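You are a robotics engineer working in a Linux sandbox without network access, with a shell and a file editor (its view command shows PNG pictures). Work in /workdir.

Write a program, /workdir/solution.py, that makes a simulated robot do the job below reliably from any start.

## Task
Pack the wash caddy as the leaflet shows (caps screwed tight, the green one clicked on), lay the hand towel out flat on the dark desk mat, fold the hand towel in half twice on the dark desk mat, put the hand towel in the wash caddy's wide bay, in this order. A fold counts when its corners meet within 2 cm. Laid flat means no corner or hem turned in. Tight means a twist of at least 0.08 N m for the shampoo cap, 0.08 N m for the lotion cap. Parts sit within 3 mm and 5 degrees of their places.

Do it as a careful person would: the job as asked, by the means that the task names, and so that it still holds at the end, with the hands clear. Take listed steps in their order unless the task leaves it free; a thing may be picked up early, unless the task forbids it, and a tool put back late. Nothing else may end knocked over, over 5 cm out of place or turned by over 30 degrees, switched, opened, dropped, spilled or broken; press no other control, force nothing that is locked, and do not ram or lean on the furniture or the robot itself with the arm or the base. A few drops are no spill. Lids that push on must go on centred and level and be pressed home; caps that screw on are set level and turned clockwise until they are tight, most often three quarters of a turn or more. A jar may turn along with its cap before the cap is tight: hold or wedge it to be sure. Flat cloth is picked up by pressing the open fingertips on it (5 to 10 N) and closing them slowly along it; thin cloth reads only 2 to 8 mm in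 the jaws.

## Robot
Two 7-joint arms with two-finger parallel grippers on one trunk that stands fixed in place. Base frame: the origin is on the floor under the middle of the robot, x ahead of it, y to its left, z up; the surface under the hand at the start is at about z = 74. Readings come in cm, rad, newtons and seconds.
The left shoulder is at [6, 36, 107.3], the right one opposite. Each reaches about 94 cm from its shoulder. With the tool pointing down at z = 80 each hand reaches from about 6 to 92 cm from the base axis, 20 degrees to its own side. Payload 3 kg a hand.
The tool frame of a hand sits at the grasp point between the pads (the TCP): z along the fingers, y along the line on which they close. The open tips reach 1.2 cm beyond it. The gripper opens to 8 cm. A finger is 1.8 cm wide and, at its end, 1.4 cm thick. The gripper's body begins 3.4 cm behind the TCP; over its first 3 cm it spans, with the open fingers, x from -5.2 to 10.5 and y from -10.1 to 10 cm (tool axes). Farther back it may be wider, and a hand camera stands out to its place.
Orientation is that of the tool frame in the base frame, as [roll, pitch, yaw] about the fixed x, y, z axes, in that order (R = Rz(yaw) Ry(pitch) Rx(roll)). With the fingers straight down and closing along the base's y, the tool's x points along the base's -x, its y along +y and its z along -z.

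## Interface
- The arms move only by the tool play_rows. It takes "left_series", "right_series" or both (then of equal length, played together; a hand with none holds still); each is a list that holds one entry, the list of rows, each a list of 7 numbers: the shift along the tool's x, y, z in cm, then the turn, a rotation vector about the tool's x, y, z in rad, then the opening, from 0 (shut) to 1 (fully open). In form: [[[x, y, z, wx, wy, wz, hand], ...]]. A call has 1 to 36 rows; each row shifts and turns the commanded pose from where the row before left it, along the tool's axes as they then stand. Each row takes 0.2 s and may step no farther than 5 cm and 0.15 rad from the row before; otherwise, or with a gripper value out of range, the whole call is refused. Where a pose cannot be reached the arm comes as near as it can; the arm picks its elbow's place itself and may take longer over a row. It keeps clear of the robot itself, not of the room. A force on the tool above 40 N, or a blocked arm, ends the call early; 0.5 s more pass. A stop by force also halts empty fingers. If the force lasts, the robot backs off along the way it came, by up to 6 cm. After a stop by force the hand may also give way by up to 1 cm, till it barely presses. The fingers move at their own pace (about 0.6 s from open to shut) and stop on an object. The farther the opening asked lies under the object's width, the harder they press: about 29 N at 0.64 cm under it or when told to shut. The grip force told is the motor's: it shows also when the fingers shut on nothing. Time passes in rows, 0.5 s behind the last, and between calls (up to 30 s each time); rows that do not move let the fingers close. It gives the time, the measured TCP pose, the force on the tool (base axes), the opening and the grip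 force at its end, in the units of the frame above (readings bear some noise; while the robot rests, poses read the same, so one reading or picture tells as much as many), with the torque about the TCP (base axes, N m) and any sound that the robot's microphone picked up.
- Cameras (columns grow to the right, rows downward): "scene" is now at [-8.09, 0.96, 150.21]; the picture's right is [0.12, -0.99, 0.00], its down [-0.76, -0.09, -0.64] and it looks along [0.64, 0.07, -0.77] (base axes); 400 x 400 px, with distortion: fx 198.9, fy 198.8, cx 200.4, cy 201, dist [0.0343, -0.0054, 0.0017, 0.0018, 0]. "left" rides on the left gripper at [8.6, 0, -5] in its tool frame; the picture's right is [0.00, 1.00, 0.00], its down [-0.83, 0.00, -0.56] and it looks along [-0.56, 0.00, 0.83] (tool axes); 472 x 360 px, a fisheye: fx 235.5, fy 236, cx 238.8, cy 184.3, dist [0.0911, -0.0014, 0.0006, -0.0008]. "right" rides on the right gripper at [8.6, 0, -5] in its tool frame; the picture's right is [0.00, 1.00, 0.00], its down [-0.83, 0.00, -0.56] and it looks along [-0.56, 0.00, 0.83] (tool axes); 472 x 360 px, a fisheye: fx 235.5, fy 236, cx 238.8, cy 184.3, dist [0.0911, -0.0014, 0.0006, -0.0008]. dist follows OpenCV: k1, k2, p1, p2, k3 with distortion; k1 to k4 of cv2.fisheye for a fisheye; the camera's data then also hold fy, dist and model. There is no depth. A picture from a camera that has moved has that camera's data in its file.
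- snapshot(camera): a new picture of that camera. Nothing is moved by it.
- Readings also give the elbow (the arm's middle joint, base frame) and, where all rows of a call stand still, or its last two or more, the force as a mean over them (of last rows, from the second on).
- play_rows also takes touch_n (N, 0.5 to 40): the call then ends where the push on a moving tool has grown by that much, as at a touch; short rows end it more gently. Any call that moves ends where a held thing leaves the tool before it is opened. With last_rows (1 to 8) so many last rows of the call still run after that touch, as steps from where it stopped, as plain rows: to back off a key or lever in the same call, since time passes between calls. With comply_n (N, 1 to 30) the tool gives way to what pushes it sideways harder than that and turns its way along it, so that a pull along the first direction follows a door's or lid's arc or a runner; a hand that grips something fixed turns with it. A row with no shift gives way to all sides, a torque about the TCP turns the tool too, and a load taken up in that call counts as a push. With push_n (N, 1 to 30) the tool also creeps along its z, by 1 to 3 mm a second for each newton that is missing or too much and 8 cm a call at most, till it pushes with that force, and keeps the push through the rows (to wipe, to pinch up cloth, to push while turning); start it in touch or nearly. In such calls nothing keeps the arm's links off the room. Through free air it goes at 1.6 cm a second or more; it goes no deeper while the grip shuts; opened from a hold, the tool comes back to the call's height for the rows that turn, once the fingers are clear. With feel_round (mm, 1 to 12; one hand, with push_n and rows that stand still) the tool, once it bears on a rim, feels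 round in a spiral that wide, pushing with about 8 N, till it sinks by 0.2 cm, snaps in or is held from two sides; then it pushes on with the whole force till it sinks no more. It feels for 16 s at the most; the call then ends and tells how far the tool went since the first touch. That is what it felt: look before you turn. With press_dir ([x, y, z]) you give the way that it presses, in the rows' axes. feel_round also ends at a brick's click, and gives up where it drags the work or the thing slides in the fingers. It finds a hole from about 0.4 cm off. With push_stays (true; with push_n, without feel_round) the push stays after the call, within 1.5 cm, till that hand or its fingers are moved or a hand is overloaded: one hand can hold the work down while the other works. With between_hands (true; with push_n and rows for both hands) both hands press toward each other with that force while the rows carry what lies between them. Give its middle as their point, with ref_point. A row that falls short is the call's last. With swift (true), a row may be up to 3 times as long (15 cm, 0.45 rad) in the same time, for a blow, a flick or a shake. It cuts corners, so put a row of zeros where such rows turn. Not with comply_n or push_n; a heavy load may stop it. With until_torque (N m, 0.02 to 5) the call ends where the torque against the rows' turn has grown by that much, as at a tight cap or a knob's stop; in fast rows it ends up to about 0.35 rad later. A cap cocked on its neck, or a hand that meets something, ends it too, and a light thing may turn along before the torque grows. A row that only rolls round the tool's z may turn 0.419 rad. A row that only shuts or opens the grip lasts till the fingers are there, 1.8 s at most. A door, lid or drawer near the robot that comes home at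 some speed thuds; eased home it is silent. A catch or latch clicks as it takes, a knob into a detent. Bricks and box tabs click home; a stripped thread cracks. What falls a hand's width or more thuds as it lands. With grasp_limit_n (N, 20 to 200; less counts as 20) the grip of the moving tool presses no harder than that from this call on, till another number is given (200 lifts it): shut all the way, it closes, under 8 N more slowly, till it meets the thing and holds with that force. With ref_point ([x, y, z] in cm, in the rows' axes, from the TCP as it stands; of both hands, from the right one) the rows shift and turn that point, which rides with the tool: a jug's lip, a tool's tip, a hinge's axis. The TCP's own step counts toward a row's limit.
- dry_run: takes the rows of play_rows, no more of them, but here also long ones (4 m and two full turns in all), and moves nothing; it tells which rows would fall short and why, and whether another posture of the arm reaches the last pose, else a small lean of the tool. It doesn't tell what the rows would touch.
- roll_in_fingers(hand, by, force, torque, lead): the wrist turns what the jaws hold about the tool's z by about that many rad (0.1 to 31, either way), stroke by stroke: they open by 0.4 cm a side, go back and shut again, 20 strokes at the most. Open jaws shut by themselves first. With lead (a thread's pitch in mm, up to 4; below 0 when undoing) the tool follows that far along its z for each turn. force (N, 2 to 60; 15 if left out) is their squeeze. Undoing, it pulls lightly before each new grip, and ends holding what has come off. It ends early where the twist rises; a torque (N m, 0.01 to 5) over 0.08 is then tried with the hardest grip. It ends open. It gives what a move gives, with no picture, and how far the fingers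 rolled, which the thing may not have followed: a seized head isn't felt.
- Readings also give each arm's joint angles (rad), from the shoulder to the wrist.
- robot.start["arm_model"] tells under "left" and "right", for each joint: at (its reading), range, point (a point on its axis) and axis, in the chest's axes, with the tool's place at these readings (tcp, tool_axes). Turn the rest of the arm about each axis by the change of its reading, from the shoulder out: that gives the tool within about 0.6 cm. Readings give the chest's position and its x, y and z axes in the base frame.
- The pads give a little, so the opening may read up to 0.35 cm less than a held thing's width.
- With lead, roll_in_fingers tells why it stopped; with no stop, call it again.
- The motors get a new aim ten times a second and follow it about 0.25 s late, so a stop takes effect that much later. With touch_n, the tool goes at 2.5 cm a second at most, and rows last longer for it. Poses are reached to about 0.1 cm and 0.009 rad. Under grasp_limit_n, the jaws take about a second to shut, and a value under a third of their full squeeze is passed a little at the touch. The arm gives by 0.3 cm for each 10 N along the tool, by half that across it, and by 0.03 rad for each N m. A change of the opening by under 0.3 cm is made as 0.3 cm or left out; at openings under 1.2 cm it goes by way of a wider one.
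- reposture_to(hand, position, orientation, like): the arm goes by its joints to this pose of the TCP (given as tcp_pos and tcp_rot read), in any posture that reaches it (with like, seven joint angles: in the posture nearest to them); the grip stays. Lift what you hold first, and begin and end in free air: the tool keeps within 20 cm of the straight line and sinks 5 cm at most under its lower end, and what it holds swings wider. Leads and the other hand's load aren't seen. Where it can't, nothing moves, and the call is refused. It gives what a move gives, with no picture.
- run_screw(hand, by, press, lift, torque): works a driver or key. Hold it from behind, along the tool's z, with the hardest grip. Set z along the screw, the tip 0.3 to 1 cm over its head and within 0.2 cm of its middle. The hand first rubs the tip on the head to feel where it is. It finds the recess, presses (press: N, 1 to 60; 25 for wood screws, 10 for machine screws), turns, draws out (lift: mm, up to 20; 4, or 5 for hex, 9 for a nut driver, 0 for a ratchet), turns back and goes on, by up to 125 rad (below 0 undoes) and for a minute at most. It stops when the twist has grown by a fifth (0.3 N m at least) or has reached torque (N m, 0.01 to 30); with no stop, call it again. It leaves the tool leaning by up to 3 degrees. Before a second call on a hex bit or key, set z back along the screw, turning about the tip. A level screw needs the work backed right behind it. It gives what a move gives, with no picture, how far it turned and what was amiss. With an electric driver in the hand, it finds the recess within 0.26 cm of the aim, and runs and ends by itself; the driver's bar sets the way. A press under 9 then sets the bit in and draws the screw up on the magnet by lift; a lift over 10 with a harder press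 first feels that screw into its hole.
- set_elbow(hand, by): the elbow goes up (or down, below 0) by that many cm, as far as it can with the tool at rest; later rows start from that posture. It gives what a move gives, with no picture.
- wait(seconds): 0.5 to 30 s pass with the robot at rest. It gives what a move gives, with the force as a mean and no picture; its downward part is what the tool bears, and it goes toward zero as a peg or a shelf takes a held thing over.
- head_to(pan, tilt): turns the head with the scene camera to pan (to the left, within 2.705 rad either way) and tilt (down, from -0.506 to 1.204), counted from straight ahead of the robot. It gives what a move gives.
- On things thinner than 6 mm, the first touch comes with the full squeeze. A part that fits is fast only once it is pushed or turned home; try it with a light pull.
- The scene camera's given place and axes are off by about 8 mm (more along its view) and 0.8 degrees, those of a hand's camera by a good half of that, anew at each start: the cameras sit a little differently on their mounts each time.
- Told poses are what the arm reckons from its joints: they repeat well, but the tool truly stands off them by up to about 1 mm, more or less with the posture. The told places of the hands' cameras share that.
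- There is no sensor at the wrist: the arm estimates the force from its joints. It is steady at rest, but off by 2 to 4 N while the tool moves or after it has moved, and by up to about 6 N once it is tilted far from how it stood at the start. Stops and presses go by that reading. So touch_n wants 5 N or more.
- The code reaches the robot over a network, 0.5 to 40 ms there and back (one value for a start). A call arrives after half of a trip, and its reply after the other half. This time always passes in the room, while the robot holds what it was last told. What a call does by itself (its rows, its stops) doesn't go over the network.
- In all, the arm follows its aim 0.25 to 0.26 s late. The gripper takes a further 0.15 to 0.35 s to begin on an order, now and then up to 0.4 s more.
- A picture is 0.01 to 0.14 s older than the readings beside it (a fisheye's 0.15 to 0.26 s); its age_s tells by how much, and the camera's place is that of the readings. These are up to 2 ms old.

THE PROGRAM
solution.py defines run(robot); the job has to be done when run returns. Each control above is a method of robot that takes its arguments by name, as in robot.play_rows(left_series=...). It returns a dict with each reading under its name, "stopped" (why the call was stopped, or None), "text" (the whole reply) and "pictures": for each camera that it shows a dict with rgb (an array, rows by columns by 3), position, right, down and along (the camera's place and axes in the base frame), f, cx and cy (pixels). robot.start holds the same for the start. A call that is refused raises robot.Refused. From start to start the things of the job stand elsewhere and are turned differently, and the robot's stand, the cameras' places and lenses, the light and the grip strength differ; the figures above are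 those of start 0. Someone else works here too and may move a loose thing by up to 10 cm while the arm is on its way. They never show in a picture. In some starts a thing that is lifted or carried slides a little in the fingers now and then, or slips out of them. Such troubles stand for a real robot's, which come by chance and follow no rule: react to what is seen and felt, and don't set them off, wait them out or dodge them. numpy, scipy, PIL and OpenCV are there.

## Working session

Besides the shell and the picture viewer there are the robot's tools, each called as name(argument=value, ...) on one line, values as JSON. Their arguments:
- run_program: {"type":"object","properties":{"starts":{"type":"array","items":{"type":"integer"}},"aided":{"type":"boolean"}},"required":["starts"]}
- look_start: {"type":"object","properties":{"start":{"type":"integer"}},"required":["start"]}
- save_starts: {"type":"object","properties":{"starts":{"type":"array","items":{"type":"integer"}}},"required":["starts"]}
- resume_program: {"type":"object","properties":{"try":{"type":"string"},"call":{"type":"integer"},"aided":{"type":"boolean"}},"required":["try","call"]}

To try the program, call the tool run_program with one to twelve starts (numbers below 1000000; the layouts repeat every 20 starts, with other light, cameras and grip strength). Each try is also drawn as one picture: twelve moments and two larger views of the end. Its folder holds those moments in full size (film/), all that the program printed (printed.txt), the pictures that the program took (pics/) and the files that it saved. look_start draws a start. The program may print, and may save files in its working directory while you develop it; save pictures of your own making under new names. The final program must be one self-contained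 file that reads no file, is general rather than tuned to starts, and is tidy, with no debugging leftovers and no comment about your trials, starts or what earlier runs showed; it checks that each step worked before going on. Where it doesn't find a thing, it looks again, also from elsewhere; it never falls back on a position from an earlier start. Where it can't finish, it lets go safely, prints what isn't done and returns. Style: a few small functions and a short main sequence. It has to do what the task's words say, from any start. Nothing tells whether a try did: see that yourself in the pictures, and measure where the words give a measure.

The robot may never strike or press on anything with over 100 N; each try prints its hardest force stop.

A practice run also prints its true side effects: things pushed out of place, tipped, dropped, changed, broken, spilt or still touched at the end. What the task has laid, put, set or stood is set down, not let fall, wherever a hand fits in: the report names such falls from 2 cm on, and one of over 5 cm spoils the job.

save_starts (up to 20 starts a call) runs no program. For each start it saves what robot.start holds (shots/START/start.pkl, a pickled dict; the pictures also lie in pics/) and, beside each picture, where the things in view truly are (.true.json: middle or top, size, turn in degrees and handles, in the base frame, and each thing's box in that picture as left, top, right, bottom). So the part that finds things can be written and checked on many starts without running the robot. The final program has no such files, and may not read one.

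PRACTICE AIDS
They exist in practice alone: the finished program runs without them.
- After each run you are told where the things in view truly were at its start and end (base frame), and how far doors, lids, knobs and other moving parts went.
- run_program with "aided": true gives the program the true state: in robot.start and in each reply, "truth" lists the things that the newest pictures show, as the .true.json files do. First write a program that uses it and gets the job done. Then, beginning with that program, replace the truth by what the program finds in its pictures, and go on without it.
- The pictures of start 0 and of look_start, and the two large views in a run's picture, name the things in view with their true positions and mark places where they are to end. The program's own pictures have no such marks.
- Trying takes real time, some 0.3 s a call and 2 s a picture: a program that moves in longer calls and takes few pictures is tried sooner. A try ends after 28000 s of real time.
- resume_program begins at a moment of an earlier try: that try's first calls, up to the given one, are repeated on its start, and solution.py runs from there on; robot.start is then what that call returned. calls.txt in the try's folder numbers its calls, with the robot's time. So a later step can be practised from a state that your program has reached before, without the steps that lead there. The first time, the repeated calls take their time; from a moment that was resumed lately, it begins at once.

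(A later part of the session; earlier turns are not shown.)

View /workdir/v/final.png

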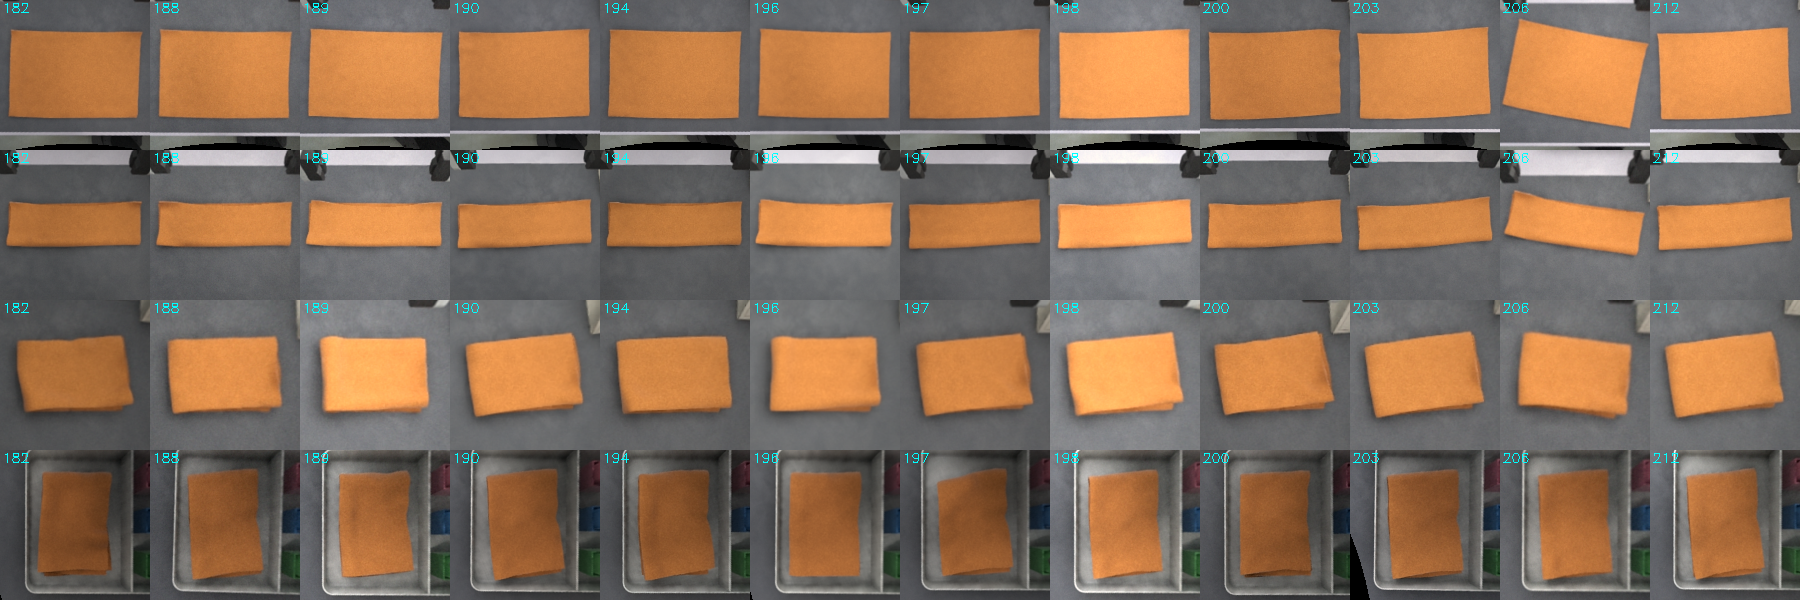

